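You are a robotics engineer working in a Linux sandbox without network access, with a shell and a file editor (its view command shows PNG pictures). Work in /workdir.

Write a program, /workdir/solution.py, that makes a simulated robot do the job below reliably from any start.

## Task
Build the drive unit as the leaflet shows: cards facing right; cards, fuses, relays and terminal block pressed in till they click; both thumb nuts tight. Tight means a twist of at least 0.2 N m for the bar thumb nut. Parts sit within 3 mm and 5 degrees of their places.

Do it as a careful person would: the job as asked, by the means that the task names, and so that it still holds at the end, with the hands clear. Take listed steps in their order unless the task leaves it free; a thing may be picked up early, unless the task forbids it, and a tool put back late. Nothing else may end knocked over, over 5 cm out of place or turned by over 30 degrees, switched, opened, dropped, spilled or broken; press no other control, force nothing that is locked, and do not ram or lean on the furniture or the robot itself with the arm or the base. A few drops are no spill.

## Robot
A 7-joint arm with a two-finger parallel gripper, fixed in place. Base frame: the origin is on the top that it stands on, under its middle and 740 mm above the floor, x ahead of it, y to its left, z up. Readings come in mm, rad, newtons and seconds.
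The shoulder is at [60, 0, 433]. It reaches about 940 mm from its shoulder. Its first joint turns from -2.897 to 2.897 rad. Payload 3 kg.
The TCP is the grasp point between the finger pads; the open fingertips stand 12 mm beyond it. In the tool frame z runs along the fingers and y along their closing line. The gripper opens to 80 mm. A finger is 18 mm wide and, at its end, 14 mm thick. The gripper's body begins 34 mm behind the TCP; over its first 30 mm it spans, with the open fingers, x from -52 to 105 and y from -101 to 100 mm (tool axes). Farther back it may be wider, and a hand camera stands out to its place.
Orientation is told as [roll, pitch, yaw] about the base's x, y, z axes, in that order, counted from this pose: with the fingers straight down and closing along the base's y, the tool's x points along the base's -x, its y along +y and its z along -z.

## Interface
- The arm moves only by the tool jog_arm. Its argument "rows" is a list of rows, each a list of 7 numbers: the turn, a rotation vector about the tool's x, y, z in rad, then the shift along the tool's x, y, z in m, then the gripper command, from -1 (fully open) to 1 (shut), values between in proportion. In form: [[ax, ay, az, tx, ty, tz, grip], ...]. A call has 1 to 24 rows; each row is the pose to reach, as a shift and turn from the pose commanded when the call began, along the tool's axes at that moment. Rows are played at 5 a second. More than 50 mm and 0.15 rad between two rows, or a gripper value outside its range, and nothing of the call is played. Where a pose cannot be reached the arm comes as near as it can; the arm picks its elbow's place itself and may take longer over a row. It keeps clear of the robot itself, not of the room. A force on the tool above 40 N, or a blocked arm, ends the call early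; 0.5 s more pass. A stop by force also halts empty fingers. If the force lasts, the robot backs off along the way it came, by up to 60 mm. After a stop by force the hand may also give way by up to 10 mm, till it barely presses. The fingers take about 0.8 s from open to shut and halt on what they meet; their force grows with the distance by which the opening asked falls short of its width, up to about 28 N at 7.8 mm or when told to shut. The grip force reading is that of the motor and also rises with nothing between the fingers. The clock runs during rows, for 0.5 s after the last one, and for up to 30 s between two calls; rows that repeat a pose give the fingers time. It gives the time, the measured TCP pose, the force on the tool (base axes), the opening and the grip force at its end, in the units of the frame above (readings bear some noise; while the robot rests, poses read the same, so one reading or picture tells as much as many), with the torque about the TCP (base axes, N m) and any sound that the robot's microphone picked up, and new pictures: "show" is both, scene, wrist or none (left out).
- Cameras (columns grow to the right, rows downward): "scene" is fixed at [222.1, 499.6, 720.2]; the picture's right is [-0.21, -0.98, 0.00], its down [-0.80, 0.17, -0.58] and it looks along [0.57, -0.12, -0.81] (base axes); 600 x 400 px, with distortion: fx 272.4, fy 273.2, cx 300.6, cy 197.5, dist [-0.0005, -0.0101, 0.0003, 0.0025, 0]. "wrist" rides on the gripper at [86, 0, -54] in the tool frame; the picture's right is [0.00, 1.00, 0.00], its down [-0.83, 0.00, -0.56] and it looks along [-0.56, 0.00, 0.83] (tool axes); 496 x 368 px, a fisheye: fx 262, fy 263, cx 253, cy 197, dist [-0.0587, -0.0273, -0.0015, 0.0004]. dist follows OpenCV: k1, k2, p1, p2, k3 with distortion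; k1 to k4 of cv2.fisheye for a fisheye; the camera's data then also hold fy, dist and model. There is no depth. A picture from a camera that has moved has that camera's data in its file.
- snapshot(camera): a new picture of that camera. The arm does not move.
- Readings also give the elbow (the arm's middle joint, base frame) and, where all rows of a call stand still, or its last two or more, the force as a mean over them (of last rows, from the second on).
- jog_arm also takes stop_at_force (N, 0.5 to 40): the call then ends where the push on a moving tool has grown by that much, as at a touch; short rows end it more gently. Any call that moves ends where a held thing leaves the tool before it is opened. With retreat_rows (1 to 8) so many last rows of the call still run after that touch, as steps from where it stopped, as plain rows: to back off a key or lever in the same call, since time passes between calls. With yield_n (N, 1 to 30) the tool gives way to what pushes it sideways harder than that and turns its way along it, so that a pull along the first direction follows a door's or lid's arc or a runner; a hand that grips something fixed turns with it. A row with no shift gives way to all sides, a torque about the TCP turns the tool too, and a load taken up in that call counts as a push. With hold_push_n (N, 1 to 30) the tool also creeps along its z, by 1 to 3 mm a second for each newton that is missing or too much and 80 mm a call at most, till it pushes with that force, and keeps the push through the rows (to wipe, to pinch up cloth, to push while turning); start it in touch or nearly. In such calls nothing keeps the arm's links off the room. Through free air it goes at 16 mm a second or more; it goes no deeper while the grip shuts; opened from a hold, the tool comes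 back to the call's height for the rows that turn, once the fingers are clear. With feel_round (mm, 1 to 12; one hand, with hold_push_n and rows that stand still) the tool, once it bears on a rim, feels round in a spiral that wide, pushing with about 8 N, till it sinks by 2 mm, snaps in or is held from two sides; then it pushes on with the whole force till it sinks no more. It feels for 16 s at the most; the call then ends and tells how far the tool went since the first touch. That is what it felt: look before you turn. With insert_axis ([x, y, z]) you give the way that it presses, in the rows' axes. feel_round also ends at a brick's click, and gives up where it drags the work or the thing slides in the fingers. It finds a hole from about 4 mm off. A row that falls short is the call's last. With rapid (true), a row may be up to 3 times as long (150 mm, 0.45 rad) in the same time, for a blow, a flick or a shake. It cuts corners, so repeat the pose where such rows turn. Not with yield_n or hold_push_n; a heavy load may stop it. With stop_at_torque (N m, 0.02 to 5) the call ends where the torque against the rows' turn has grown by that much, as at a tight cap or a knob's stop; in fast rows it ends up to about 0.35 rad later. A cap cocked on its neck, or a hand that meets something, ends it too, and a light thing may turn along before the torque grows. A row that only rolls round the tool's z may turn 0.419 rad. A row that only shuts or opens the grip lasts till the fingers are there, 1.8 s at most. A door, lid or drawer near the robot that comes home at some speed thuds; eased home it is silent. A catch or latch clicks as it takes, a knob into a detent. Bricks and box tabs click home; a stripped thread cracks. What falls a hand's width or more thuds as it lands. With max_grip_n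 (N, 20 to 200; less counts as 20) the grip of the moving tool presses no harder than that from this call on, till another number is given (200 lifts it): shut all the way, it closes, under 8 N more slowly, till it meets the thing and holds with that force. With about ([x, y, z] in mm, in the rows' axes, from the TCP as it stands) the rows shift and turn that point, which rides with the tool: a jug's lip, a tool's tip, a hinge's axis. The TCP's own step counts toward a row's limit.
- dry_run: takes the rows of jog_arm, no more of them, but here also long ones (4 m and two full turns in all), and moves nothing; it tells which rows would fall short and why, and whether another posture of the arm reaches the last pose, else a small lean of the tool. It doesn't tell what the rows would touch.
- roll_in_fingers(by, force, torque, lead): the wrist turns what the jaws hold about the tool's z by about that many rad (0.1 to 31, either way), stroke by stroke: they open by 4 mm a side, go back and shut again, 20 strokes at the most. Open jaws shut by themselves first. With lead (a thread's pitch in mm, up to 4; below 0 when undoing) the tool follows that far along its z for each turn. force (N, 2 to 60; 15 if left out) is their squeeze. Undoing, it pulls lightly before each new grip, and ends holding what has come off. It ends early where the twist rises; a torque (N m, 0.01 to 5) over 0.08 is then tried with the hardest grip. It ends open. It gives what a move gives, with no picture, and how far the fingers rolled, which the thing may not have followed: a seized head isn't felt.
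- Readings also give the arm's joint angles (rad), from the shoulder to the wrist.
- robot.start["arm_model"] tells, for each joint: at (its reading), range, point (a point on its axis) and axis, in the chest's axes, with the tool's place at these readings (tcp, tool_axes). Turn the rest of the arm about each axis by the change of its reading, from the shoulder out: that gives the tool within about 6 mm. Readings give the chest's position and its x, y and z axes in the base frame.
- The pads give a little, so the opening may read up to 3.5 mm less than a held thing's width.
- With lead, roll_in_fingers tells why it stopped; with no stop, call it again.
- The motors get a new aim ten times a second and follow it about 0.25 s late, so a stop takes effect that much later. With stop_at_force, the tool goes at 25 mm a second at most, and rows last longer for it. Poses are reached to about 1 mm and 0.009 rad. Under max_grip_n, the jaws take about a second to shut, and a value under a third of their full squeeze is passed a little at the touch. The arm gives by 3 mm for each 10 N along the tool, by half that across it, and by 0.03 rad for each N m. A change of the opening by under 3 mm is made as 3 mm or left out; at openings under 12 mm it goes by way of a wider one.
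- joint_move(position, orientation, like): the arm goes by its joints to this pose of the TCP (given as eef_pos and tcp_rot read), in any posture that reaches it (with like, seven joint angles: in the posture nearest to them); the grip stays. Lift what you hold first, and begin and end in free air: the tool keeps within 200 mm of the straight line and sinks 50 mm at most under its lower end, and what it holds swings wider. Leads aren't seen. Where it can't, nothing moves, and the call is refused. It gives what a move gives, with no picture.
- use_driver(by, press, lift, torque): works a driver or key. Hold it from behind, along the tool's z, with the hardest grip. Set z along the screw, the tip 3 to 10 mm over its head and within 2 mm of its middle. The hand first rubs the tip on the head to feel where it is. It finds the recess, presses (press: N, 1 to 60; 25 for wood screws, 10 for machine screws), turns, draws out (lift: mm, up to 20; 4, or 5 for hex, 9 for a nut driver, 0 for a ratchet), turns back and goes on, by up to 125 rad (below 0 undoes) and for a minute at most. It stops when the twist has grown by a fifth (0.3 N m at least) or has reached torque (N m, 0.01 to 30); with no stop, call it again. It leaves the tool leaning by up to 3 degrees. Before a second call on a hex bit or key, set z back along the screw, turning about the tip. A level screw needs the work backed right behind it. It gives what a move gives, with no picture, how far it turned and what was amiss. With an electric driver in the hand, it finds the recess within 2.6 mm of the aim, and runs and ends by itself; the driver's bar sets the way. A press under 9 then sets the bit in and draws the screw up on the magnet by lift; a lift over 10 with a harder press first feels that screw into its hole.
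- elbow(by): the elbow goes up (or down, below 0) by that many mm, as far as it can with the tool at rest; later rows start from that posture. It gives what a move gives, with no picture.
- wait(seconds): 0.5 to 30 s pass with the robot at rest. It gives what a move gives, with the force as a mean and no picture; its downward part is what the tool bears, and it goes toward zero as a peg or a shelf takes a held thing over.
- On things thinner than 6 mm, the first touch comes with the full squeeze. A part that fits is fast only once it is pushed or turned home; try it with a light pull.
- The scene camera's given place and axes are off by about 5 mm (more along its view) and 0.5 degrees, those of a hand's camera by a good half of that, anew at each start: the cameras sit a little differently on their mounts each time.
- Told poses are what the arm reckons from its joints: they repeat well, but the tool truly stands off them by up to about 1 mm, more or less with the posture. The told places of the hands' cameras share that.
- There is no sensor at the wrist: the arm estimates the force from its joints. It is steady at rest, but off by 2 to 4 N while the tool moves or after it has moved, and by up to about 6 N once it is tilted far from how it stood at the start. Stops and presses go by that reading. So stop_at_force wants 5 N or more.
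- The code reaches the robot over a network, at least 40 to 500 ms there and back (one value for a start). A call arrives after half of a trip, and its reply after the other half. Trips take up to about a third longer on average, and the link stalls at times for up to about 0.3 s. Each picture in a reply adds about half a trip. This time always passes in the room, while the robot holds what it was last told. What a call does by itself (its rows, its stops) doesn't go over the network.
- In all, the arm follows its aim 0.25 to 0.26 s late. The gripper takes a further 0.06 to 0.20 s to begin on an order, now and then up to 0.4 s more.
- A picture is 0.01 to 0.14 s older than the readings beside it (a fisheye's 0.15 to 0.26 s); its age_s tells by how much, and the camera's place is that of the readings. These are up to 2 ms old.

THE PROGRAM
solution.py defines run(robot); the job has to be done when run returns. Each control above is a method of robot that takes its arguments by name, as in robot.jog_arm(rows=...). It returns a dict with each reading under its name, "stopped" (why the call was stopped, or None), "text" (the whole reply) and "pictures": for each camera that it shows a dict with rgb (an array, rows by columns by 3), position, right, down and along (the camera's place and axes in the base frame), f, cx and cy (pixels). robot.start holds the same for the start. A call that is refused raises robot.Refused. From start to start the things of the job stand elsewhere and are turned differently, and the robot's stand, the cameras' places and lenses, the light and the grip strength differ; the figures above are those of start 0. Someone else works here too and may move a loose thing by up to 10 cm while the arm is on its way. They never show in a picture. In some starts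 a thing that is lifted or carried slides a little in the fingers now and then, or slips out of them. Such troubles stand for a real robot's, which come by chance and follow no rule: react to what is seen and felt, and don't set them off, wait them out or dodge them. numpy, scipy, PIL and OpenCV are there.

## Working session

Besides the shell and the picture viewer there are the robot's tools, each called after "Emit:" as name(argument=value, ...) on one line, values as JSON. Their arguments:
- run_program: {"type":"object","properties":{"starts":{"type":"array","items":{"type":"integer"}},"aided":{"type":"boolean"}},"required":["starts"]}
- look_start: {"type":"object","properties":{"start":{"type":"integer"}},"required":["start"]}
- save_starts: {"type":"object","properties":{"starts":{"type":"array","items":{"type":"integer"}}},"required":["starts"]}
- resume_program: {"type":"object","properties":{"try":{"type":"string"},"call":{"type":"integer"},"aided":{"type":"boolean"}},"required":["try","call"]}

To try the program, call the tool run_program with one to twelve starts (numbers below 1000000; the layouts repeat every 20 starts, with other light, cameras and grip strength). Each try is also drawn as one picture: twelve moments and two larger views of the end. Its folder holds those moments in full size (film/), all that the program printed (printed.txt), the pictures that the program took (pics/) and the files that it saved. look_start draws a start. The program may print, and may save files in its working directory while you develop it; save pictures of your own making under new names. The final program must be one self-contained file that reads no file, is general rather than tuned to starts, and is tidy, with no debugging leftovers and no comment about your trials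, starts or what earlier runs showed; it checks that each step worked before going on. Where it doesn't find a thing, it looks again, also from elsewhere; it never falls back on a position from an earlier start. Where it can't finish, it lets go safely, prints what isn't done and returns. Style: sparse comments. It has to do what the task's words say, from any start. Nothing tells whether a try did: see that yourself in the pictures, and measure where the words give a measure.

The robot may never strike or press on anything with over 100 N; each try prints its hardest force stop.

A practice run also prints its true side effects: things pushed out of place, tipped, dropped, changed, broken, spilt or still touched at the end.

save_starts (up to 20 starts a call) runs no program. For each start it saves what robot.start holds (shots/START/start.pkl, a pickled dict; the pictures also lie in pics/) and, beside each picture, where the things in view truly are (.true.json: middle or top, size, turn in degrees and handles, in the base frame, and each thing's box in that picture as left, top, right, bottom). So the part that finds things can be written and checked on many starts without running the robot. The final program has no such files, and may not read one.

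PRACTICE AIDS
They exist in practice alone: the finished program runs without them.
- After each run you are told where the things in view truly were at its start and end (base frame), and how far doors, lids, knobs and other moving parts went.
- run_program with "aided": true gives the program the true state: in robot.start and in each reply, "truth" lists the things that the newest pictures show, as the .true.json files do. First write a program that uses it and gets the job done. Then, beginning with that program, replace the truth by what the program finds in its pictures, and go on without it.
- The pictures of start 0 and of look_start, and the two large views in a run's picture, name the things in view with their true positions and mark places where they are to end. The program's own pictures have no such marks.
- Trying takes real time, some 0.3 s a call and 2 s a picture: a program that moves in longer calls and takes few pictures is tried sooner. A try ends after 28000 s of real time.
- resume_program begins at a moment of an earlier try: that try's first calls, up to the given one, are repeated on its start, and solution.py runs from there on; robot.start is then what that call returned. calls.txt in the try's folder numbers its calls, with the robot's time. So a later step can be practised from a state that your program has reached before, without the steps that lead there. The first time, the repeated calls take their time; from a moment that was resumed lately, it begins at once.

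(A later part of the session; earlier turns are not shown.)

```bash
cd /workdir/dev; cat eyes.py devwrap.py build.py; cat ed.py
```

```text
# ---------------------------------------------------------------- seeing

def hand_mask(opening):
    half = opening / 2
    return ([Solid((-11, 11), sorted((j * (half - 1), j * (half + 19))), (-12, 14), 'mask') for j in SIDES]
            + [Solid((-13, 13), sorted((j * (half + 1), j * (half + 29))), (-40, -4), 'mask') for j in SIDES]
            + [Solid((-30, 24), (-104, 104), (-60, -33), 'mask')])


class View:
    """A picture, the true pose of its camera, and the hand as it stands in it."""

    def __init__(self, picture, lens, mount=np.eye(4), hand=None):
        self.rgb, self.lens, self.hand = picture['rgb'], lens, hand
        self.camera = frame(picture['position'])
        self.camera[:3, :3] = Rotation.from_matrix(np.c_[picture['right'], picture['down'], picture['along']]).as_matrix()
        self.camera = self.camera @ mount

    def bodies(self, things):
        return [(thing.solids, inv(self.camera) @ thing.pose) for thing in things + [self.hand] if thing]

    def match(self, things, scale, window):
        return Match(self.lens, self.rgb, self.bodies(things), scale, window)

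    def window(self, things, border):
        points = np.vstack([apply(inv(self.camera) @ thing.pose, thing.hull) for thing in things])
        uv = self.lens.project(points)
        return np.r_[uv.min(0) - border, uv.max(0) + border]


class Doubt:
    """A thing is expected at its present pose, within `spread` (mm, rad) along `axes`; level ones by default."""

    def __init__(self, thing, spread, axes=None):
        self.thing, self.expected = thing, thing.local
        A = adjoint(inv(frame(thing.pose[:3, 3]) if axes is None else axes) @ thing.pose)
        self.information = A.T @ np.diag(np.array(spread, float) ** -2) @ A
        if isinstance(thing, Part) and thing.kind.round_about is not None:
            self.information[3 + thing.kind.round_about, 3 + thing.kind.round_about] += 1e7

    @property
    def shift(self):
        return twist_of(inv(self.expected) @ self.thing.local)


def fit(view, things, doubts, scales):
    """Moves the doubted things, coarse to fine, till they match the picture; returns the information gained."""
    free = [doubt.thing for doubt in doubts]
    prior = block_diag(*(doubt.information for doubt in doubts))
    movers = [next((t for t in thing.lineage() if t in free), None) for thing in things + [view.hand] if thing for _ in thing.solids]
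    movers = np.array([[mover is thing for mover in movers] for thing in free])

    def motion(points, numbers):
        return np.concatenate([rigid(inv(view.camera) @ thing.pose, points) * moves[numbers, None, None]
                               for thing, moves in zip(free, movers)], 2)

    for scale in scales:
        for _ in range(7):
            H, g = view.match(things, scale, view.window(free, 10 * scale)).equations(motion)
            step = np.linalg.solve(H + prior, g - prior @ np.concatenate([doubt.shift for doubt in doubts]))
            before = [thing.pose for thing in free]
            for thing, pose, twist in zip(free, before, step.reshape(-1, 6)):
                thing.pose = pose @ moved(twist)
            if max(thing.distance(pose) for thing, pose in zip(free, before)) < .12 * scale ** 1.5:
                break
    return H


def support(view, others, thing, poses=None):
    """For each pose: the share of what the other things leave unexplained that the thing explains."""
    trials = [Thing(thing.name, thing.solids, None, pose) for pose in poses or [thing.pose]]
    window = view.window(trials, 12)
    scale = 1 if np.prod(window[2:] - window[:2]) < 70 ** 2 else 2
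    matches = [view.match(others + extra, scale, window) for extra in [[]] + [[trial] for trial in trials]]
    shown = np.uint8(sum(match.depth < matches[0].depth for match in matches) > 0)[::2, ::2]
    region = cv2.dilate(shown, np.ones((7, 7), np.uint8)) & ~matches[0].masked[::2, ::2]
    if region.sum() < 100:
        return np.zeros(len(trials))
    without, *left = (np.sqrt(match.misfit(*np.nonzero(region)) + .005).mean() for match in matches)
    return 1 - np.array(left) / without


# log(red / green), log(blue / green), and log brightness against the kit board's
PAINTS = {'board': (-.15, .05, 0), 'wood': (.2, -.33, 0), 'steel': (-.03, -.02, -.4), 'grey': (-.06, .03, -1.2),
          'black': (-.03, 0, -1.5), 'beige': (.03, -.13, 0), 'brass': (.2, -.9, -.5), 'yellow': (.18, -1.3, -.1),
          'orange': (.57, -.75, -.5), 'deck': (-.43, -.29, -1), 'green': (-.77, -.5, -.7), 'card': (-.7, -.45, -1.3),
          'blue': (-.35, .52, -1.2), 'red': (1.24, -.14, -1), 'mask': (0, 0, 0)}
PAINT_NUMBER = {name: k for k, name in enumerate(PAINTS)}


def surface(things, paints=PAINTS, count=240):
    """Points, normals and paints spread over what shows of things, in the first one's frame."""
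    random = np.random.default_rng(0)
    placed = [(solid, inv(things[0].pose) @ thing.pose) for thing in things for solid in thing.solids]
    rows = []
    for solid, pose in placed:
        size = solid.hi - solid.lo
        faces = size.prod() / size
        axis = random.choice(3, 200, p=faces / faces.sum())
        normal = np.eye(3)[axis] * random.choice(SIDES, (200, 1))
        unit = np.where(normal != 0, normal, random.uniform(-1, 1, (200, 3)))
        if solid.axis is not None:
            across = np.arange(3) != solid.axis
            unit[:, across] *= (abs(unit[:, across]).max(1) / np.linalg.norm(unit[:, across], axis=1))[:, None]
            normal = np.where((axis == solid.axis)[:, None], normal, unit * across)
        rows.append(np.c_[apply(pose, solid.lo + size * (unit + 1) / 2), normal @ pose[:3, :3].T,
                          np.full((200, 2), (PAINT_NUMBER[solid.paint], faces.sum()))])
    rows = np.vstack(rows)
    for (solid, pose), reach in itertools.product(placed, (.5, 5)):
        probe = apply(inv(pose), rows[:, :3] + reach * rows[:, 3:6])
        rows = rows[~((probe > solid.lo) & (probe < solid.hi)).all(1)]
    paint = rows[:, 6].astype(int)
    share = rows[:, 7] / np.bincount(paint, rows[:, 7])[paint] ** .7 * np.isin(paint, [PAINT_NUMBER[p] for p in paints])
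    chosen = random.choice(len(rows), count, p=share / share.sum())
    return rows[chosen, :3], rows[chosen, 3:6], paint[chosen]


class Evidence:
    """For each paint and pixel: how much better that paint explains it than the known things do."""

    def __init__(self, view, known):
        self.view = view
        height, width = (n // 2 for n in view.lens.shape)
        bodies = view.bodies(known)
        depth, label, rays = render(view.lens, bodies, 4, np.array([0, 0, width // 2, height // 2]))
        paints = [PAINT_NUMBER['wood']] + [PAINT_NUMBER[solid.paint] for solids, _ in bodies for solid in solids]
        expected = np.array(paints)[label // 8]
        self.depth = np.where((expected == PAINT_NUMBER['mask']) | (rays[2] < np.cos(1.02)), 0, depth)

        log = np.log(cv2.resize(view.rgb, (width, height), interpolation=cv2.INTER_AREA).astype(np.float32) + 12)
        colour = np.dstack([log[..., 0] - log[..., 1], log[..., 2] - log[..., 1], log.mean(2)])
        board = (expected == PAINT_NUMBER['board']) & (self.depth > 0)
        measured = board.sum() > 1000
        colour -= np.median(colour[board], 0) - PAINTS['board'] if measured else (0, 0, 4.9)
        match = []
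        for *tint, brightness in PAINTS.values():
            spread = (.05 if measured else .09) + .13 * np.hypot(*tint)
            strength = np.clip(colour[..., :2] @ tint / (np.dot(tint, tint) + 1e-6), .6, 1.25)
            miss = ((colour[..., :2] - strength[..., None] * tint) ** 2).sum(2) / spread ** 2
            match.append(np.maximum(-miss / 2 - 2 * (colour[..., 2] - brightness) ** 2 - 2 * np.log(spread), 0))
        match = np.array(match, np.float32)
        rival = match[PAINT_NUMBER['wood']]
        for number in np.unique(expected):
            rival = np.maximum(rival, match[number] * cv2.dilate(np.uint8(expected == number), np.ones((3, 3))))
        self.gain = np.clip(match - np.maximum(rival, 1), -2, 2)

    def spots(self, size):
        """Discounts patches far larger than `size` pixels."""
        self.gain -= [2 * cv2.blur(np.maximum(gain, 0), (int(1.5 * size),) * 2) for gain in self.gain]
        return self

    def likeness(self, thing):
        """How well the thing's colours show where it is thought to be (up to 2)."""
        gain, shown = self.weigh(thing.pose[None], *surface([thing]))
        return gain[0] / max(shown[0], 5)

    def weigh(self, poses, points, normals, paints):
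        """For each pose: the gain summed over its visible surface, and the amount of that surface."""
        poses = (inv(self.view.camera) @ poses).astype(np.float32)
        turn = poses[:, :3, :3].transpose(0, 2, 1)
        seen = points.astype(np.float32) @ turn + poses[:, None, :3, 3]
        far = np.linalg.norm(seen, axis=2)
        u, v = np.moveaxis(self.view.lens.project(seen) / 2 + .25, 2, 0).astype(int)
        inside = (u >= 0) & (v >= 0) & (u < self.depth.shape[1]) & (v < self.depth.shape[0])
        u, v = u * inside, v * inside
        facing = np.maximum(-(seen * (normals.astype(np.float32) @ turn)).sum(2) / far, 0)
        facing *= inside & (far < self.depth[v, u] + 4)
        return (facing * self.gain[paints, v, u]).sum(1), facing.sum(1)


def search(evidence, cloud, poses, jitter, settle=lambda poses: poses):
    """The pose that the evidence favours, bred from many rough ones, and how well it fits (up to 2)."""
    random = np.random.default_rng(len(poses))
    for generation in range(12):
        poses = settle(poses)
        sample = [a[:80] for a in cloud] if generation < 2 else cloud
        gain, shown = sum(np.array(e.weigh(poses, *sample)) for e in evidence)
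        order = np.argsort(-gain)
        best, quality = poses[order[0]], gain[order[0]] / max(shown[order[0]], 5)
        kept = poses[order[:max(30, 400 >> generation)]]
        poses = np.repeat(kept, 1600 // len(kept) if generation < 3 else 20, 0)
        twist = random.normal(size=(len(poses), 6)) * jitter * .8 ** generation * random.random((len(poses), 1))
        poses[:, :3, :3] = Rotation.from_rotvec(twist[:, 3:]).as_matrix() @ poses[:, :3, :3]
        poses[:, :3, 3] += twist[:, :3]
        poses = np.concatenate([kept, poses])
    return best, quality


def scatter(middle, radius, count, stances=(np.eye(3),)):
    """Poses strewn round a point, turned any way about the vertical."""
    random = np.random.default_rng(count)
    poses = np.tile(np.eye(4), (count, 1, 1))
    yaw = Rotation.from_rotvec(np.outer(random.uniform(-np.pi, np.pi, count), (0, 0, 1))).as_matrix()
    poses[:, :3, :3] = yaw @ np.array(stances)[random.integers(len(stances), size=count)]
    poses[:, :3, 3] = middle + random.uniform(-radius, radius, (count, 3)) * (1, 1, 0)
    return poses


def sweep(evidence, relief, part, centre, radius, stances):
    """The likeliest resting pose of a part near a point."""
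    poses = scatter(centre, radius, 3000 + int(1.3 * radius ** 2), stances)
    poses[:, :3, 3] -= poses[:, :3, :3] @ part.middle
    return search(evidence, surface([part]), poses, (6, 6, 0, 0, 0, .4), lambda poses: relief.settle(poses, part.hull))


# ================================================================ DEV ONLY
import pickle, time as _time, os, sys, traceback
np.set_printoptions(suppress=True, precision=2, linewidth=250); _U = np.array([1, 1, 1, 1e3, 1e3, 1e3])
import builtins
_log = open('log.txt', 'w')
def print(*a, **k):
    builtins.print(*a, file=_log, flush=True)
    if len(a) == 1 and not a[0].startswith(('===', ' ')): builtins.print(f'[{_n[0]}]', *a, flush=True)
_n = [0]
_skip = ('time', 'eef_pos', 'tcp_rot', 'ft_force', 'ft_torque', 'grip_width', 'finger_force', 'joint angles', 'elbow', 'chest position', 'chest axes', "joints allow a turn about the tool's z of", 'mean force')
class _Spy:
    def __init__(s, robot): s._r = robot; s.Refused = robot.Refused; s.start = robot.start; s.n = 0; s.job = None; s.t0 = _time.time(); s.log = open('states.pkl', 'wb')
    def __getattr__(s, name):
        def f(**kw):
            s.n += 1; _n[0] = s.n; t = _time.time()
            try: r = getattr(s._r, name)(**kw)
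            except s.Refused as e: print(s.n, name, 'REFUSED', e); raise
            if name == 'dry_run': print(s.n, 'dry', r['text'][:200].replace('\n', '|'), f'{_time.time()-t:.1f}s'); return r
            j = s.job; K = inv(j.chassis.pose); who = [x.name for x in traceback.extract_stack()[:-1] if x.name in vars(Job)]
            extra = '|'.join(l for l in r['text'].split('\n') if l.split(':')[0] not in _skip and 'picture' not in l and 'stops so far' not in l)
            held = [p for p in j.parts if p.carrier is j.arm]; old = j.arm.reply; j.arm.reply = r
            where = ('seat', (twist_of(inv(j.chassis.pose @ held[0].seat) @ held[0].pose) * _U).round(1)) if held else ('tcp', apply(K, r['eef_pos']).round(1))
            print(s.n, f"{r['time']:.0f}s", '.'.join(who[-2:]), name[:4] if name != 'jog_arm' else len(kw['rows']), *where, 'F', (K[:3, :3] @ r['ft_force']).round(1), 'w', r['grip_width'],
                  *(['q', np.round(r['joint angles'], 1)] if who and who[-1] in ('go', 'withdraw') else []), *(['T', np.round(r['ft_torque'], 2)] if 'tighten' in who else []), extra[:330], flush=True)
            T = [t for t in r.get('truth', []) if 'centre' in t]
            if who and who[-1] in ('tighten', 'run_down') and T: t = min(T, key=lambda t: np.linalg.norm(np.subtract(t['centre'], r['eef_pos']))); print('   nut', t['centre'], t['yaw'])
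            if who and who[-1] in ('recover', 'hunt') and T: print('   truth', [(t['name'], t['centre'], t['yaw'], t.get('tilt')) for t in T if min(np.linalg.norm(apply(p.pose, p.hull.mean(0)) - t['centre']) for p in j.parts) > 12])
            j.arm.reply = old; pickle.dump(dict(_state(j), n=s.n), s.log); s.log.flush()
            return r
        return f
def _state(j): return dict(flags=[(p.lost, p.leaning, p.blocked) for p in j.parts], mount=j.mount, things=[('arm' if t.carrier is j.arm else j.things.index(t.carrier) if t.carrier else None, t.local) for t in j.things], opening=j.arm.opening, grasp=j.grasp and (j.grasp.pose, j.grasp.width), doubt=j.grip_doubt and (j.things.index(j.grip_doubt.thing), j.grip_doubt.expected, j.grip_doubt.information))
_likeness = Evidence.likeness
def likeness(*a):
    r = _likeness(*a); print('   colour', round(r, 2)); return r
Evidence.likeness = likeness
_look, _fit, _support, _choose = Job.look, fit, support, Job.choose_grasp
def look(j):
    v = _look(j); s = j.arm.robot; r = j.arm.reply
    pickle.dump(dict(pic=r['pictures']['wrist'], r={k: x for k, x in r.items() if k != 'pictures'}, state=_state(j), who=[x.name for x in traceback.extract_stack() if x.name in vars(Job)]), open(f'v{s.n:04d}.pkl', 'wb')); return v
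def fit(view, things, doubts, scales):
    t = _time.time(); H = _fit(view, things, doubts, scales)
    print('   fit', *[f'{d.thing.name} {(d.shift * _U).round(1)}' for d in doubts], f'{_time.time()-t:.1f}s'); return H
def support(view, others, thing, *a):
    r = _support(view, others, thing, *a); print('   like', thing.name, (r * 100).round().astype(int)); return r
def choose(j, part, *a, **k):
    g = _choose(j, part, *a, **k); print('   grasp', g and (Rotation.from_matrix((g.pose @ inv(DOWN))[:3, :3]).as_euler('ZXY', degrees=True).round(), g.pose[:3, 3].round(1), g.width)); return g
Job.look, Job.choose_grasp = look, choose
_init, _install, _find, _cal = Job.__init__, Job.install, Job.find_kit, Job.calibrate
def init(j, robot):
    _init(j, robot); robot.job = j
def find(j):
    if not RESUME: return _find(j)
    st = _resumed(); j.mount = st['mount']; j.arm.opening = st['opening']; j.arm.robot.n = st['n']
    for t, (c, l) in zip(j.things, st['things']): t.carrier, t.local = (None if c is None else j.arm if c == 'arm' else j.things[c]), l
    for p, f in zip(j.parts, st.get('flags', ())): p.lost, p.leaning, p.blocked = f
    if st['grasp']:
        j.grasp = Grasp(*st['grasp'], 0); j.grip_doubt = Doubt(j.things[st['doubt'][0]], np.ones(6)); j.grip_doubt.expected, j.grip_doubt.information = st['doubt'][1:]
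    if 'experiment' in globals(): experiment(j); raise Trouble('experiment over')
def _resumed():
    f = open(RESUME[0] + '/states.pkl', 'rb'); last = None
    with contextlib.suppress(EOFError):
        while True:
            st = pickle.load(f)
            if st['n'] > RESUME[1]: return dict(st, n=RESUME[1], opening=last["opening"])
            last = st
    return last
def cal(j):
    if not RESUME: _cal(j); print('MOUNT', twist_of(j.mount) * _U, 'board', twist_of(j.board.pose))
def install(j, part):
    k = j.parts.index(part); s = j.arm.robot
    if part.carrier is j.chassis and not (RESUME and 'again' in globals() and k == again) or ONLY and k not in ONLY: part.skipped = True; return
    print(f'=== part {k} {part.name} call {s.n} real {_time.time()-s.t0:.0f}s cpu {_time.process_time():.0f}s')
    j.arm.robot.skip = False
    return _install(j, part)
_withdraw = Job.withdraw
def withdraw(j):
    if j.arm.robot.__dict__.get('last') != j.arm.robot.n: _withdraw(j)
    j.arm.robot.last = j.arm.robot.n
Job.__init__, Job.install, Job.find_kit, Job.calibrate, Job.withdraw = init, install, find, cal, withdraw
_run = run
def run(robot):
    s = _Spy(robot)
    if RESUME: s.start = dict(pickle.load(open(RESUME[0] + '/start.pkl', 'rb')), **{k: v for k, v in robot.start.items() if k not in ('pictures', 'arm_model')}); s.last = RESUME[1]
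    pickle.dump(s.start, open('start.pkl', 'wb'))
    _run(s); print(f'END real {_time.time()-s.t0:.0f}s cpu {_time.process_time():.0f}s')
    sys.stdout.flush()
import sys,os
D=os.path.dirname(os.path.abspath(__file__))
a=dict(x.split('=') for x in sys.argv[1:] if '=' in x)
s=''.join(open(f'{D}/{f}.py').read() for f in ('core','model','eyes','arm','plan','job'))
s=''.join(l for l in s.splitlines(True) if 'compare.last' not in l)
if 'final' not in sys.argv:
    s+=f"\n\nONLY = {a.get('only','None')}\nRESUME = {(('/workdir/runs/'+a['resume'].split(':')[0], int(a['resume'].split(':')[1])) if 'resume' in a else None)!r}\n"+open(f'{D}/devwrap.py').read()
    if 'extra' in a: s+=open(f"{D}/{a['extra']}").read()
compile(s,'solution.py','exec'); open(f'{D}/../solution.py','w').write(s); print(len(s.splitlines()),'lines')
def sub(f,*pairs):
    s=open(f).read()
    for a,b in zip(pairs[::2],pairs[1::2]):
        assert a in s,(f,a)
        s=s.replace(a,b)
    open(f,'w').write(s)
def cut(f,a,b,new):
    s=open(f).read(); i=s.index(a); j=s.index(b,i) if b else len(s); open(f,'w').write(s[:i]+new+s[j:])
```

```bash
cd /workdir/runs/019_start9; ls | head -20; wc -l log.txt; cat printed.txt | cut -c1-200; grep -n "^#50[0-9]\|^#51[0-9]" log.txt | cut -c1-260 | head -40; head -5 log.txt | cut -c1-300
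```

```text
calls.txt
film
film.png
log.txt
pics
printed.txt
solution.py
start.pkl
states.pkl
v0003.pkl
v0005.pkl
v0007.pkl
v0009.pkl
v0011.pkl
v0015.pkl
v0017.pkl
v0023.pkl
v0025.pkl
v0042.pkl
v0044.pkl
949 log.txt
[511] thumb nut: a pose was out of reach; trying again
[519] thumb nut: a pose was out of reach; trying again
[527] thumb nut: a pose was out of reach; trying again
[535] thumb nut: a pose was out of reach; trying again
[543] thumb nut: a pose was out of reach; trying again
[551] thumb nut: a pose was out of reach; trying again
[559] thumb nut: a pose was out of reach; trying again
[567] thumb nut: a pose was out of reach; trying again
[575] thumb nut: a pose was out of reach; trying again
[583] thumb nut: a pose was out of reach; trying again
[591] thumb nut: a pose was out of reach; trying again
[599] thumb nut: a pose was out of reach; trying again
[601] Stopped, as the thumb nut could not be fitted. Not fitted: thumb nut, thumb nut.
[601] END real 1150s cpu 85s
1 1s find_kit 1 tcp [352.7 332.3 340.2] F [-0.7  1.2 -2. ] w 79.9 
2 4s find_kit 4 tcp [377.1 185.3 339.8] F [ 0.4  1.6 -0.8] w 79.9 
3 4s look.look 1 tcp [377.1 185.8 339.8] F [ 0.3  1.9 -0.8] w 79.9 
   fit kit board [-11.8  -6.7   1.7  -2.5   4.2  49.4] 1.0s
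4 11s calibrate.go 18 tcp [  0.  -60.6 170.4] F [ 0.9  0.7 -2.1] w 79.9 q [ 0.6  0.4 -0.2  2.4  0.2  0.4 -2.1] 
```

```bash
cd /workdir/runs/019_start9; awk '/^=== part 14/{f=1} f' log.txt | cut -c1-330 | head -75
```

```text
=== part 14 thumb nut call 457 real 711s cpu 65s
   grasp None
458 654s fetch.choose_grasp 1 tcp [ -0.2 -19.9 190.8] F [-1.7 -0.1 -1.2] w 36.2 
459 dry every row is in reach 0.1s
   grasp (array([-0.,  0.,  0.]), array([-0. ,  0. , 18.5]), 26)
   grasp None
460 dry every row is in reach 0.4s
   grasp (array([-30.,   0.,   0.]), array([-0. ,  0. , 18.5]), 26)
   grasp None
461 dry every row is in reach 0.4s
   grasp (array([120.,   0.,   0.]), array([ 0. , -0. , 18.5]), 26)
462 dry every row is in reach 0.4s
   grasp (array([ -0.,   0., -15.]), array([-1.9,  0. , 18.2]), 26)
463 660s pick.go 16 tcp [313.  -46.1  87.3] F [-0.9  0.4 -0.9] w 36.2 q [ 0.4  1.2  0.2  1.1 -0.2  0.6 -0.2] 
464 661s look.look 1 tcp [313.1 -46.5  87.7] F [-0.7  0.8 -1.3] w 36.2 
   fit thumb nut [-0.6 -0.5  0.   0.   0.  -0. ] 0.0s
   fit thumb nut [ 0.6  0.  -0.1 -0.3  2.1  0. ] kit board [-0.5 -0.8  1.7 -2.2  7.7  0.7] chassis [-0.  -0.  -0.   0.1 -0.1  0. ] 0.4s
   like thumb nut [74]
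465 664s fetch.pick 4 tcp [313.4 -46.4  49.7] F [ 0.6 -1.  -0.7] w 36.2 
466 665s look.look 1 tcp [313.4 -46.4  49.9] F [ 0.6 -1.1 -0.8] w 36.2 
   fit thumb nut [-1.1  0.2 -0.  -0.   0.1 -0. ] 0.0s
   fit thumb nut [ 0.1  0.   0.  -0.3  1.7 -0. ] kit board [-0.4 -0.1  0.6  2.1  2.1  0.6] chassis [ 0. -0. -0. -0. -0.  0.] 0.5s
   like thumb nut [73]
467 667s fetch.pick 3 tcp [313.7 -46.6  28.6] F [-0.5 -1.8 -1.4] w 36.2 
468 668s fetch.pick 1 tcp [313.6 -46.5  28.5] F [-0.1 -1.5 -1.1] w 25.0 
469 669s fetch.pick 3 seat [448.2 -64.  -70.6   9.   -2.2   2. ] F [ 0.1 -0.2 -3.2] w 25.0 
470 672s align.go 9 seat [328.5 -37.8 -36.2  -1.6  -6.2   0.2] F [-0.1 -1.3 -1.7] w 25.0 q [ 0.4  0.9  0.2  1.8 -0.2  0.2 -0.1] 
471 674s set_down.align 4 seat [327.4 -38.4 -73.8   7.   -9.2   7.5] F [ 0.5 -0.4 -0.6] w 25.0 
472 675s look.look 1 seat [327.4 -38.4 -73.6   7.   -9.2   7.5] F [ 0.5 -0.4 -0.5] w 25.0 
   fit kit board [-0.3  0.6  0.6  1.7  1.2  2.7] thumb nut [ 0.3 -0.3  0.4 -0.7 -6.2  0. ] 0.9s
   like thumb nut [28 44 72 56 54 46 43 39 38 36 40 45 41]
   fit kit board [ 0.   0.4  0.2 -2.3  2.2 -3.2] thumb nut [ 0.7 -0.4  0.2 -8.1  0.2  0. ] 0.8s
473 677s set_down.align 1 seat [328.5 -38.1 -83.6   3.5  -3.5   1. ] F [-0.1 -1.1 -0.6] w 25.0 
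474 678s look.look 1 seat [328.3 -38.1 -83.6   3.5  -3.5   1. ] F [-0.1 -1.1 -0.6] w 25.0 
   fit kit board [ 0.1 -0.4 -0.2  2.4 -1.5  2.8] thumb nut [ 0.3 -0.5  0.5 -1.  -3.1 -0. ] 0.1s
   like thumb nut [35 47 70 56 52 46 46 43 38 36 41 41 39]
   fit kit board [ 0.   0.6  0.4 -1.2  2.7 -3.9] thumb nut [ 0.8 -0.6  0.3 -4.8 -2.8  0. ] 0.9s
475 680s set_down.lower 1 seat [328.5 -37.7 -85.6   5.5  -7.7   2.1] F [-0.1 -0.6 -0.9] w 25.0 
476 681s set_down.lower 1 seat [328.5 -37.9 -88.4   5.5  -7.7   2.1] F [ 1.2 -0.7 -1.8] w 25.0 
477 682s set_down.lower 1 seat [328.  -37.7 -89.9   5.5  -7.7   2.1] F [ 0.1 -1.1 -1.2] w 25.0 
478 683s set_down.lower 1 seat [327.8 -37.7 -91.7   5.5  -7.7   2.1] F [ 0.7 -0.6 -1.6] w 25.0 
479 683s set_down.lower 1 seat [328.4 -38.  -91.8   6.5  -2.7   2.4] F [-1.2 -0.8  2.3] w 25.0 
480 684s set_down.lower 1 seat [328.5 -38.  -91.9   5.5  -7.7   2.1] F [-2.3  0.1  5.9] w 25.0 
481 685s set_down.lower 1 seat [328.5 -38.  -91.9   5.5  -7.7   2.1] F [-4.4  0.5  9.9] w 25.0 
482 686s set_down.lower 1 seat [328.5 -38.  -91.9   5.5  -7.7   2.1] F [-1.6 -0.4  4.4] w 25.0 
483 688s set_down.let_go 1 tcp [192.4 -19.7  26.5] F [-0.6 -0.5 -1.3] w 32.0 
484 689s set_down.let_go 3 tcp [191.3 -19.4  47.9] F [-0.5 -0.5 -2.1] w 32.0 
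485 690s fetch.choose_grasp 1 tcp [191.3 -19.4  47.8] F [-0.4 -0.6 -2.1] w 36.2 
486 dry would fall short: row 12, 13, 14, 15, 16, 21, 22, 23, 24 (row 12: joint 2, 7 at its end (1 is at the shoulder); short by 3.0 mm and 0.244 rad; another posture of the arm reaches the last pose) 2.3s
487 dry every row is in reach 0.2s
   grasp (array([-90.,   0.,   0.]), array([ 0. ,  0. , 18.5]), 26)
488 695s pick.go 19 tcp [194.  -19.   87.6] F [-0.1  0.2 -0.8] w 36.2 q [ 0.7  0.9 -0.2  1.6  0.2  0.7  1.2] 
489 696s look.look 1 tcp [194.  -19.1  87.7] F [-0.1  0.2 -0.9] w 36.2 
   fit thumb nut [-1.   0.5 -0.   0.   0.  -0. ] 0.1s
   fit thumb nut [-1.6 -0.  -0.2  2.6  0.2 -0. ] kit board [ 0.8  0.5 -2.2  0.  -9.3 -2.9] chassis [-0.4 -0.7 -0.8  4.7 -5.3  0.4] 1.8s
   like thumb nut [79]
490 700s fetch.pick 4 tcp [194.1 -19.2  50. ] F [-0.4  0.6 -1.3] w 36.2 
491 701s look.look 1 tcp [193.9 -19.   49.7] F [-0.4  0.7 -1.3] w 36.2 
   fit thumb nut [ 0.2 -0.3 -0.   0.1  0.  -0. ] 0.0s
   fit thumb nut [ 0.6  0.2 -0.3  4.6  0.1 -0. ] kit board [-0.5 -1.3  0.3  2.5  0.1  4.8] chassis [ 0.5  1.1 -0.3 -5.8 -2.5 -3.2] 0.7s
   like thumb nut [81]
492 703s fetch.pick 3 tcp [194.1 -19.5  26.1] F [ 1.3 -0.5 -0.9] w 36.2 
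493 704s fetch.pick 1 tcp [193.6 -19.4  27. ] F [1.1 0.  0.2] w 25.0 
494 706s fetch.pick 3 seat [327.2 -38.  -72.1  12.7  -1.2   5.1] F [ 1.   0.4 -2.1] w 25.0 
495 710s align.go 18 seat [-0.1 -0.1 61.2  5.7  0.8  0.1] F [-0.1  0.1 -0.8] w 25.0 q [ 0.8  0.1 -0.3  2.9  0.1  0.2  1.2] 
496 712s insert.align 4 seat [-0.5  0.2 25.  -1.3  3.8 -1.9] F [-0.4  1.3 -1.4] w 25.0 
497 713s look.look 1 seat [-0.4  0.  24.8 -1.3  3.8 -1.9] F [-0.3  0.6 -1. ] w 25.0 
   fit chassis [ 0.9  0.6 -0.4  2.3  2.3  2.6] thumb nut [ 1.2 -0.2 -0.2 -6.2 -1.8  0. ] 0.3s
   like thumb nut [29 48 66 51 36 37 35 25 25 23 12  4 -1]
   fit chassis [-0.1  0.2  0.4 -1.9  0.5 -0.3] thumb nut [ 1.3 -1.4 -0.8 -8.3 -8.3  0. ] 1.2s
498 716s insert.align 1 seat [ 0.6 -0.1 13.7  1.  -1.3 -4.2] F [0.4 0.4 0. ] w 25.0 
499 716s look.look 1 seat [ 0.5  0.  13.9  1.  -1.3 -4.2] F [0.4 0.4 0. ] w 25.0 
   fit chassis [-0.3 -0.3 -0.2  0.4  0.8 -0.4] thumb nut [ 0.9 -0.4  0.1 -7.4  0.6  0. ] 0.2s
   like thumb nut [ 15  30  49  29  10   5   3 -10 -19 -19 -23 -26 -27]
   fit chassis [-0.  -0.   0.3 -3.5  0.7  0.2] thumb nut [ 0.9 -1.3 -0.4 -1.9  0.   0. ] 0.8s
```

```bash
cd /workdir/runs/019_start1; awk '/^=== part 14/{f=1} f' log.txt | grep -v "^   fit\|^   like" | cut -c1-260 | sed -n 18,75p
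```

```text
474 713s look.look 1 tcp [310.  -44.5  49.6] F [ 2.2 -0.5  0. ] w 36.2 
475 715s fetch.pick 3 tcp [308.9 -43.4  27.1] F [2.5 1.1 0.7] w 36.2 
476 716s fetch.pick 1 tcp [308.7 -44.   27.3] F [1.9 1.1 1. ] w 25.1 
477 718s fetch.pick 3 seat [443.2 -65.  -70.8  -0.2  -0.3  -1.1] F [1.1 0.9 0.5] w 25.1 
478 721s align.go 9 seat [324.5 -37.1 -37.1   4.7  -2.8   0.8] F [ 0.7  0.1 -0.8] w 25.1 q [ 0.4  0.9  0.2  1.7 -1.   0.4 -1.5] 
479 723s set_down.align 4 seat [323.3 -36.8 -71.9   5.6  -4.4   1.6] F [ 0.1 -1.1 -1.3] w 25.1 
480 724s look.look 1 seat [323.  -37.  -71.9   4.7  -2.8   0.8] F [ 0.  -1.4 -1.3] w 25.1 
481 726s set_down.align 1 seat [323.9 -37.3 -84.4   0.2  -6.    0.1] F [ 0.6 -0.1 -1.3] w 25.1 
482 727s look.look 1 seat [323.7 -37.5 -84.8   0.2  -6.    0.1] F [ 0.5 -0.6 -1.9] w 25.1 
483 728s set_down.align 1 seat [323.5 -37.6 -84.8  -5.5  -8.5   0.3] F [ 0.5 -0.6 -2. ] w 25.1 
484 729s set_down.align 1 seat [323.4 -37.7 -83.9   2.2  -4.    0.4] F [ 0.7 -0.5 -2.7] w 25.1 
485 730s set_down.lower 1 seat [324.4 -37.  -86.4   1.7  -3.2   2. ] F [ 1.3 -0.9 -2.1] w 25.1 
486 731s set_down.lower 1 seat [323.7 -37.8 -88.9   1.8  -3.2   0. ] F [ 0.4 -0.7 -0.8] w 25.1 
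487 732s set_down.lower 1 seat [323.3 -36.7 -90.4   1.8  -3.2   0. ] F [ 0.9 -0.4 -1. ] w 25.1 
488 733s set_down.lower 1 seat [323.4 -37.2 -91.7   1.8  -3.2   0. ] F [-0.7 -0.7  0.9] w 25.1 
489 734s set_down.lower 1 seat [323.5 -37.2 -91.8   0.   -4.2   0. ] F [-2.1 -0.6  4.4] w 25.1 
490 735s set_down.lower 1 seat [323.9 -37.2 -91.8  -0.8  -4.7   0. ] F [-3.6 -0.4  8.3] w 25.1 
491 736s set_down.lower 1 seat [324.1 -37.2 -91.8   0.   -4.2   1. ] F [-2.3 -0.4  4.6] w 25.1 
492 737s set_down.let_go 1 tcp [190.7 -16.3  26.2] F [-0.3 -0.3 -0. ] w 32.2 
493 739s set_down.let_go 3 tcp [190.4 -16.5  49.6] F [ 1.1 -0.4  0.1] w 32.2 
494 741s fetch.choose_grasp 1 tcp [190.4 -16.5  49.5] F [ 1.2 -0.4  0.2] w 36.2 
495 dry every row is in reach 0.2s
   grasp (array([120.,   0.,   0.]), array([ 0. , -0. , 18.5]), 26)
496 743s pick.go 6 tcp [190.  -19.5  88. ] F [ 0.6 -1.1 -0.5] w 36.2 q [ 0.1  1.   0.5  1.6 -0.6  0.7 -2. ] 
497 744s look.look 1 tcp [190.  -19.5  88. ] F [ 0.6 -1.1 -0.4] w 36.2 
498 748s fetch.pick 4 tcp [194.4 -19.9  47. ] F [ 1.  -2.1  0.9] w 36.2 
499 748s look.look 1 tcp [194.5 -20.2  47.2] F [ 1.2 -1.9  0.8] w 36.2 
500 750s fetch.pick 1 tcp [196.  -19.9  47.4] F [ 0.3 -1.8  0.2] w 36.2 
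501 751s fetch.pick 1 tcp [195.9 -20.   48.4] F [ 0.2 -1.5 -0. ] w 36.2 
502 753s fetch.pick 3 tcp [194.8 -18.8  26.4] F [ 2.7 -0.   1.1] w 36.2 
503 754s fetch.pick 1 tcp [195.2 -19.7  26.7] F [ 2.  -0.3  0.3] w 36.2 
504 755s fetch.pick 1 tcp [195.1 -19.7  26.7] F [ 1.8 -0.4  0.6] w 25.1 
505 757s fetch.pick 2 seat [328.7 -37.9 -72.2  -0.9  -6.6  -7. ] F [ 0.9 -0.6  0.2] w 25.1 
506 761s align.go 18 seat [-0.4 -1.2 61.4 -1.4  0.1  2.1] F [-1.1 -0.1 -1.2] w 25.1 q [-0.5  0.1  0.9  2.9 -0.3  0.2 -2.3] 
507 763s insert.align 4 seat [ 0.3  0.7 24.6 -1.4  0.1  3.1] F [ 0.9 -1.2  0.7] w 25.1 
508 764s look.look 1 seat [ 0.2  0.7 24.7 -1.4  0.1  2.1] F [ 0.9 -1.2  0.7] w 25.1 
509 766s insert.align 1 seat [-0.3 -0.  13.6  4.7 -1.4 -4.1] F [ 0.6 -1.6 -1.6] w 25.1 
510 767s look.look 1 seat [-0.3 -0.1 13.8  2.9 -2.4 -4.1] F [ 0.6 -1.6 -1.7] w 25.1 
511 769s insert.align 1 seat [-0.1 -0.4 14.3  6.9 -4.6 -4.9] F [ 0.7 -1.6 -1.7] w 25.1 
512 770s insert.lower 1 seat [ 0.6 -0.2 12.5  3.4  1.5 -5.7] F [ 0.6 -0.9 -0.7] w 25.1 
513 771s insert.lower 1 seat [-0.5 -0.5 10.5  4.1  4.3  4.3] F [ 1.6 -0.8 -0.3] w 25.1 
514 772s insert.lower 1 seat [-0.2  0.2  9.8  4.1  4.3  5.3] F [ 0.3 -0.7  1.9] w 25.1 
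515 773s insert.lower 1 seat [-0.8  0.6  6.1 -3.7 -0.2 -4.7] F [-1.1 -1.3 -2. ] w 25.1 
516 774s insert.lower 1 seat [-0.7  0.7  6.1 -3.7 -0.2 -3.7] F [-7.8  1.  11.2] w 25.1 
517 775s insert.lower 1 seat [-0.7  0.7  6.1 -1.9  0.7 -4.7] F [-3.6 -1.2 -3.3] w 25.1 
518 840s insert.run_down roll tcp [-133.1   19.5  124.6] F [1.4 0.4 1. ] w 39.2 fingers rolled: 20.769|strokes: 7
   nut [382.0, 145.0, 111.0] -60.0
519 903s insert.run_down roll tcp [-132.8   19.5  121.5] F [ 0.3 -1.  -0.1] w 39.7 fingers rolled: 15.708|strokes: 6
   nut [382.0, 145.0, 108.0] 128.0
520 928s insert.run_down roll tcp [-132.7   19.8  120.5] F [ 1.  -1.6  1.7] w 38.7 fingers rolled: 2.374|strokes: 3|stopped: the twist at the wrist rose to the torque asked for
   nut [382.0, 145.0, 108.0] -51.0
521 929s insert.run_down 1 tcp [-133.5   19.6  142.7] F [ 1.7 -1.1 -0.8] w 38.7 
   nut [382.0, 145.0, 108.0] -51.0
522 932s insert.run_down 9 tcp [-132.7   19.6  143. ] F [ 0.7 -0.3  1.2] w 38.7 
   nut [382.0, 145.0, 108.0] -51.0
523 933s install.tighten 1 tcp [-132.7   19.8  142.8] F [ 0.2 -0.9 -0.2] w 38.7 T [0.   0.14 0.13] 
   nut [382.0, 145.0, 108.0] -51.0
524 934s install.tighten 1 tcp [-132.6   19.8  142.8] F [ 1.1 -1.6 -1.2] w 38.7 T [0.1  0.25 0.11] 
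```

```bash
cd /workdir/runs/019_start9; awk '/^=== part 14/{f=1} f' log.txt | grep -v "^   like" | cut -c1-400 | awk '/^50[4-9] |^51[0-9] /{f=1} f' | head -34; cat calls.txt | sed -n 506,512p | cut -c1-300
```

```text
504 722s insert.lower 1 seat [-1.  -1.1  4.6  4.4  5.6  2. ] F [-1.7 -6.8  3.5] w 25.0 
505 723s insert.lower 1 seat [-0.9 -1.   4.6  4.4  4.6 -2. ] F [-4.1 -6.4 10.1] w 25.0 
506 724s insert.lower 1 seat [-0.9 -1.   4.6  4.4  3.6 -2. ] F [-2.2 -6.7  3.6] w 25.0 
507 787s insert.run_down roll tcp [-134.5   18.7  122.1] F [ 0.1 -1.1 -0.7] w 39.2 fingers rolled: 17.104|strokes: 6
   nut [381.0, 145.0, 111.0] 144.0
508 850s insert.run_down roll tcp [-134.    18.6  119.7] F [ 0.9  0.  -1.4] w 39.2 fingers rolled: 15.708|strokes: 6
   nut [381.0, 145.0, 109.0] -35.0
509 913s insert.run_down roll tcp [-134.9   18.7  119.2] F [-0.1 -0.4 -0.7] w 39.2 fingers rolled: 7.33|strokes: 7
   nut [381.0, 146.0, 108.0] 26.0
510 938s insert.run_down roll tcp [-135.1   18.7  118.8] F [-0.7  0.6 -0.4] w 25.4 fingers rolled: 0.052|strokes: 3|stopped: the arm has no room for the strokes
   nut [381.0, 146.0, 108.0] 26.0
511 939s insert.run_down 1 tcp [-135.2   18.8  118.7] F [-0.6 -0.2 -0.4] w 25.9 out of reach, approached as far as the arm can: row 1 (row 1: joint 7 at its end (1 is at the shoulder); short by 22.0 mm and 0.0 rad)
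   nut [381.0, 146.0, 108.0] 26.0
thumb nut: a pose was out of reach; trying again
512 940s install.recover 1 tcp [-135.2   18.8  118.7] F [-0.4  0.4 -0.6] w 25.9 
   truth []
513 941s install.recover 6 tcp [-135.2   18.8  118.7] F [-0.4 -0.2 -0.5] w 25.9 out of reach, approached as far as the arm can: row 1 (row 1: joint 7 at its end (1 is at the shoulder); short by 8.0 mm and 0.0 rad)
   truth []
514 942s install.tighten 1 tcp [-135.2   18.8  118.7] F [-0.9  0.2  0.6] w 25.9 T [-0.08 -0.05  0.08] out of reach, approached as far as the arm can: row 1 (row 1: joint 7 at its end (1 is at the shoulder); short by 0.0 mm and 0.07 rad)
   nut [381.0, 146.0, 108.0] 26.0
515 942s install.tighten 1 tcp [-135.2   18.8  118.7] F [-0.4  0.  -0.5] w 25.9 T [-0.06 -0.03  0.09] out of reach, approached as far as the arm can: row 1 (row 1: joint 7 at its end (1 is at the shoulder); short by 0.0 mm and 0.07 rad)
   nut [381.0, 146.0, 108.0] 26.0
516 943s install.tighten 1 tcp [-135.2   18.8  118.7] F [-0.6 -0.3 -0.6] w 25.9 T [-0.09 -0.06  0.08] out of reach, approached as far as the arm can: row 1 (row 1: joint 7 at its end (1 is at the shoulder); short by 0.0 mm and 0.07 rad)
   nut [381.0, 146.0, 108.0] 26.0
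517 944s install.tighten 1 tcp [-135.2   18.8  118.7] F [-0.9  0.5  0.7] w 25.9 T [-0.11 -0.03  0.1 ] out of reach, approached as far as the arm can: row 1 (row 1: joint 7 at its end (1 is at the shoulder); short by 0.0 mm and 0.07 rad)
   nut [381.0, 146.0, 108.0] 26.0
518 945s look.look 1 tcp [-135.2   18.8  118.7] F [-0.4 -0.1 -0.6] w 25.9 T [-0.09 -0.02  0.06] 
   fit chassis [ 0.1  0.2 -0.3  3.9 -3.1 -2.3] thumb nut [-0.8  0.5 -0.3 -3.  -7.8  0.1] 0.9s
519 947s install.tighten 1 tcp [-135.    18.8  119.4] F [-0.6  0.4 -0.5] w 25.9 T [-0.07 -0.04  0.08] out of reach, approached as far as the arm can: row 1 (row 1: joint 7 at its end (1 is at the shoulder); short by 21.0 mm and 0.017 rad)
   nut [381.0, 146.0, 108.0] 26.0
thumb nut: a pose was out of reach; trying again
520 948s install.recover 1 tcp [-135.    18.8  119.4] F [-0.3 -0.3 -0.6] w 25.9 
   truth []
521 948s install.recover 6 tcp [-135.    18.8  119.4] F [-1.   0.6  0.7] w 25.9 out of reach, approached as far as the arm can: row 1 (row 1: joint 7 at its end (1 is at the shoulder); short by 8.0 mm and 0.0 rad)
506 723.6 s jog_arm
507 786.8 s roll_in_fingers
508 850.1 s roll_in_fingers
509 913.0 s roll_in_fingers
510 937.5 s roll_in_fingers
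511 938.9 s jog_arm
512 939.8 s jog_arm
```

```bash
cd /workdir/runs/019_start1; grep -n "twists" log.txt | cut -c1-200; awk '/^=== part 14/{f=1} f' log.txt | grep "^   nut" | uniq -c | head -30; for s in 5 6 7 11 12 14 17; do echo $s; grep "roll tcp" ../019_start$s/log.txt | sed 's/.*fingers rolled/rolled/' | cut -c1-60 | tr '\n' ';'; echo; grep twists ../019_start$s/log.txt | cut -c1-200; done
```

```text
809:   twists 0.115 [ 0.12  0.17  0.03  0.14  0.17  0.43  0.38  0.38  0.24  0.34  0.18 -0.03] [ 1.13  0.41 -1.39]
951:   twists 0.11250000000000002 [ 0.08  0.16 -0.01  0.26  0.28  0.33  0.29  0.21  0.15  0.21  0.06  0.06] [-0.45  0.64 -0.24]
      1    nut [382.0, 145.0, 111.0] -60.0
      1    nut [382.0, 145.0, 108.0] 128.0
     10    nut [382.0, 145.0, 108.0] -51.0
      5    nut [382.0, 145.0, 108.0] -52.0
      1    nut [382.0, 145.0, 108.0] -54.0
      2    nut [382.0, 145.0, 108.0] -57.0
      4    nut [382.0, 145.0, 108.0] -58.0
      1    nut [517.0, 280.0, 111.0] 83.0
      1    nut [517.0, 280.0, 109.0] -92.0
     13    nut [517.0, 280.0, 108.0] 25.0
      1    nut [517.0, 280.0, 108.0] 24.0
      2    nut [517.0, 280.0, 108.0] 23.0
      5    nut [517.0, 280.0, 108.0] 22.0
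5
rolled: 18.85|strokes: 7;rolled: 15.708|strokes: 6;rolled: 7.435|strokes: 6;rolled: 18.5|strokes: 7;rolled: 15.708|strokes: 6;rolled: 4.084|strokes: 4|stopped: the twist at the wrist ros;
   twists -0.045 [ 0.15 -0.01  0.16  0.28  0.36  0.28  0.24  0.32  0.18  0.1  -0.03  0.04] [-0.54  0.12  0.18]
   twists 0.06999999999999999 [ 0.25  0.27  0.45  0.24  0.08  0.03  0.   -0.14 -0.02  0.19  0.26  0.29] [ 0.13  0.74 -0.65]
6
rolled: 18.151|strokes: 7;rolled: 15.708|strokes: 6;rolled: 8.133|strokes: 6;rolled: 18.326|strokes: 7;rolled: 15.708|strokes: 6;rolled: 7.959|strokes: 6;
   twists -0.0375 [0.24 0.26 0.35 0.18 0.28 0.18 0.07 0.15 0.08 0.36 0.41 0.24] [-0.35  0.34 -0.64]
   twists -0.0575 [ 0.18  0.27  0.22 -0.01 -0.03  0.05  0.08  0.19  0.32  0.2   0.23  0.15] [-0.71 -0.    0.22]
7
rolled: 20.769|strokes: 7;rolled: 15.708|strokes: 6;rolled: 1.518|strokes: 3|stopped: the twist at the wrist ros;rolled: 18.326|strokes: 7;rolled: 15.708|strokes: 6;rolled: 4.102|strokes: 4|stopped: the twist at the wrist ros;
   twists 0.0825 [ 0.06  0.08  0.15 -0.01  0.16  0.26  0.28  0.24  0.19  0.15  0.24 -0.05] [ 0.1   0.09 -0.49]
   twists -0.037500000000000006 [0.04 0.15 0.15 0.31 0.45 0.6 ] [-0.56  0.49 -0.27]
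11
rolled: 20.769|strokes: 7;rolled: 15.708|strokes: 6;rolled: 1.518|strokes: 3|stopped: the twist at the wrist ros;rolled: 21.118|strokes: 7;rolled: 16.057|strokes: 6;rolled: 4.817|strokes: 5;
   twists 0.0275 [0.27 0.17 0.22 0.17 0.09 0.26 0.31 0.14 0.19 0.16 0.27 0.14] [-0.04  0.25 -0.4 ]
   twists 0.1475 [0.44 0.49 0.33 0.12 0.07 0.13 0.   0.18 0.12 0.22 0.25 0.13] [-0.03  0.55 -0.64]
12
rolled: 20.769|strokes: 7;rolled: 15.708|strokes: 6;rolled: 1.518|strokes: 3|stopped: the twist at the wrist ros;rolled: 18.5|strokes: 7;rolled: 15.708|strokes: 6;rolled: 4.084|strokes: 4|stopped: the twist at the wrist ros;
   twists 0.135 [ 0.16 -0.04  0.05  0.21  0.43  0.42  0.32  0.42  0.15  0.1   0.1  -0.1 ] [ 0.66  0.34 -0.69]
   twists 0.07750000000000001 [ 0.16  0.27  0.44  0.43  0.37  0.27  0.23 -0.06  0.23  0.24  0.29  0.36] [-0.09  0.8  -0.46]
14
rolled: 20.944|strokes: 7;rolled: 15.708|strokes: 6;rolled: 1.972|strokes: 3|stopped: the twist at the wrist ros;rolled: 18.5|strokes: 7;rolled: 15.708|strokes: 6;rolled: 3.648|strokes: 4|stopped: the twist at the wrist ros;
   twists -0.18500000000000003 [0.2  0.12 0.11 0.11 0.4  0.4  0.36 0.31 0.04 0.38 0.02 0.11] [ 1.31 -0.62 -1.98]
   twists -0.16249999999999998 [0.25 0.27 0.42 0.3  0.14 0.07 0.02 0.25 0.28 0.26 0.19 0.22] [ 0.37  0.49 -1.05]
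17
rolled: 21.118|strokes: 7;rolled: 15.882|strokes: 6;rolled: 1.117|strokes: 3|stopped: the twist at the wrist ros;rolled: 18.326|strokes: 7;rolled: 15.708|strokes: 6;rolled: 5.149|strokes: 6|stopped: the twist at the wrist ros;
   twists -0.1025 [0.23 0.08 0.   0.15 0.23 0.17 0.33 0.23 0.32 0.16 0.04 0.25] [ 0.58  0.29 -0.85]
   twists -0.025 [ 0.14  0.16 -0.03  0.14  0.29  0.24  0.01  0.02  0.12  0.14  0.11  0.02] [-0.38  0.2  -0.14]
```

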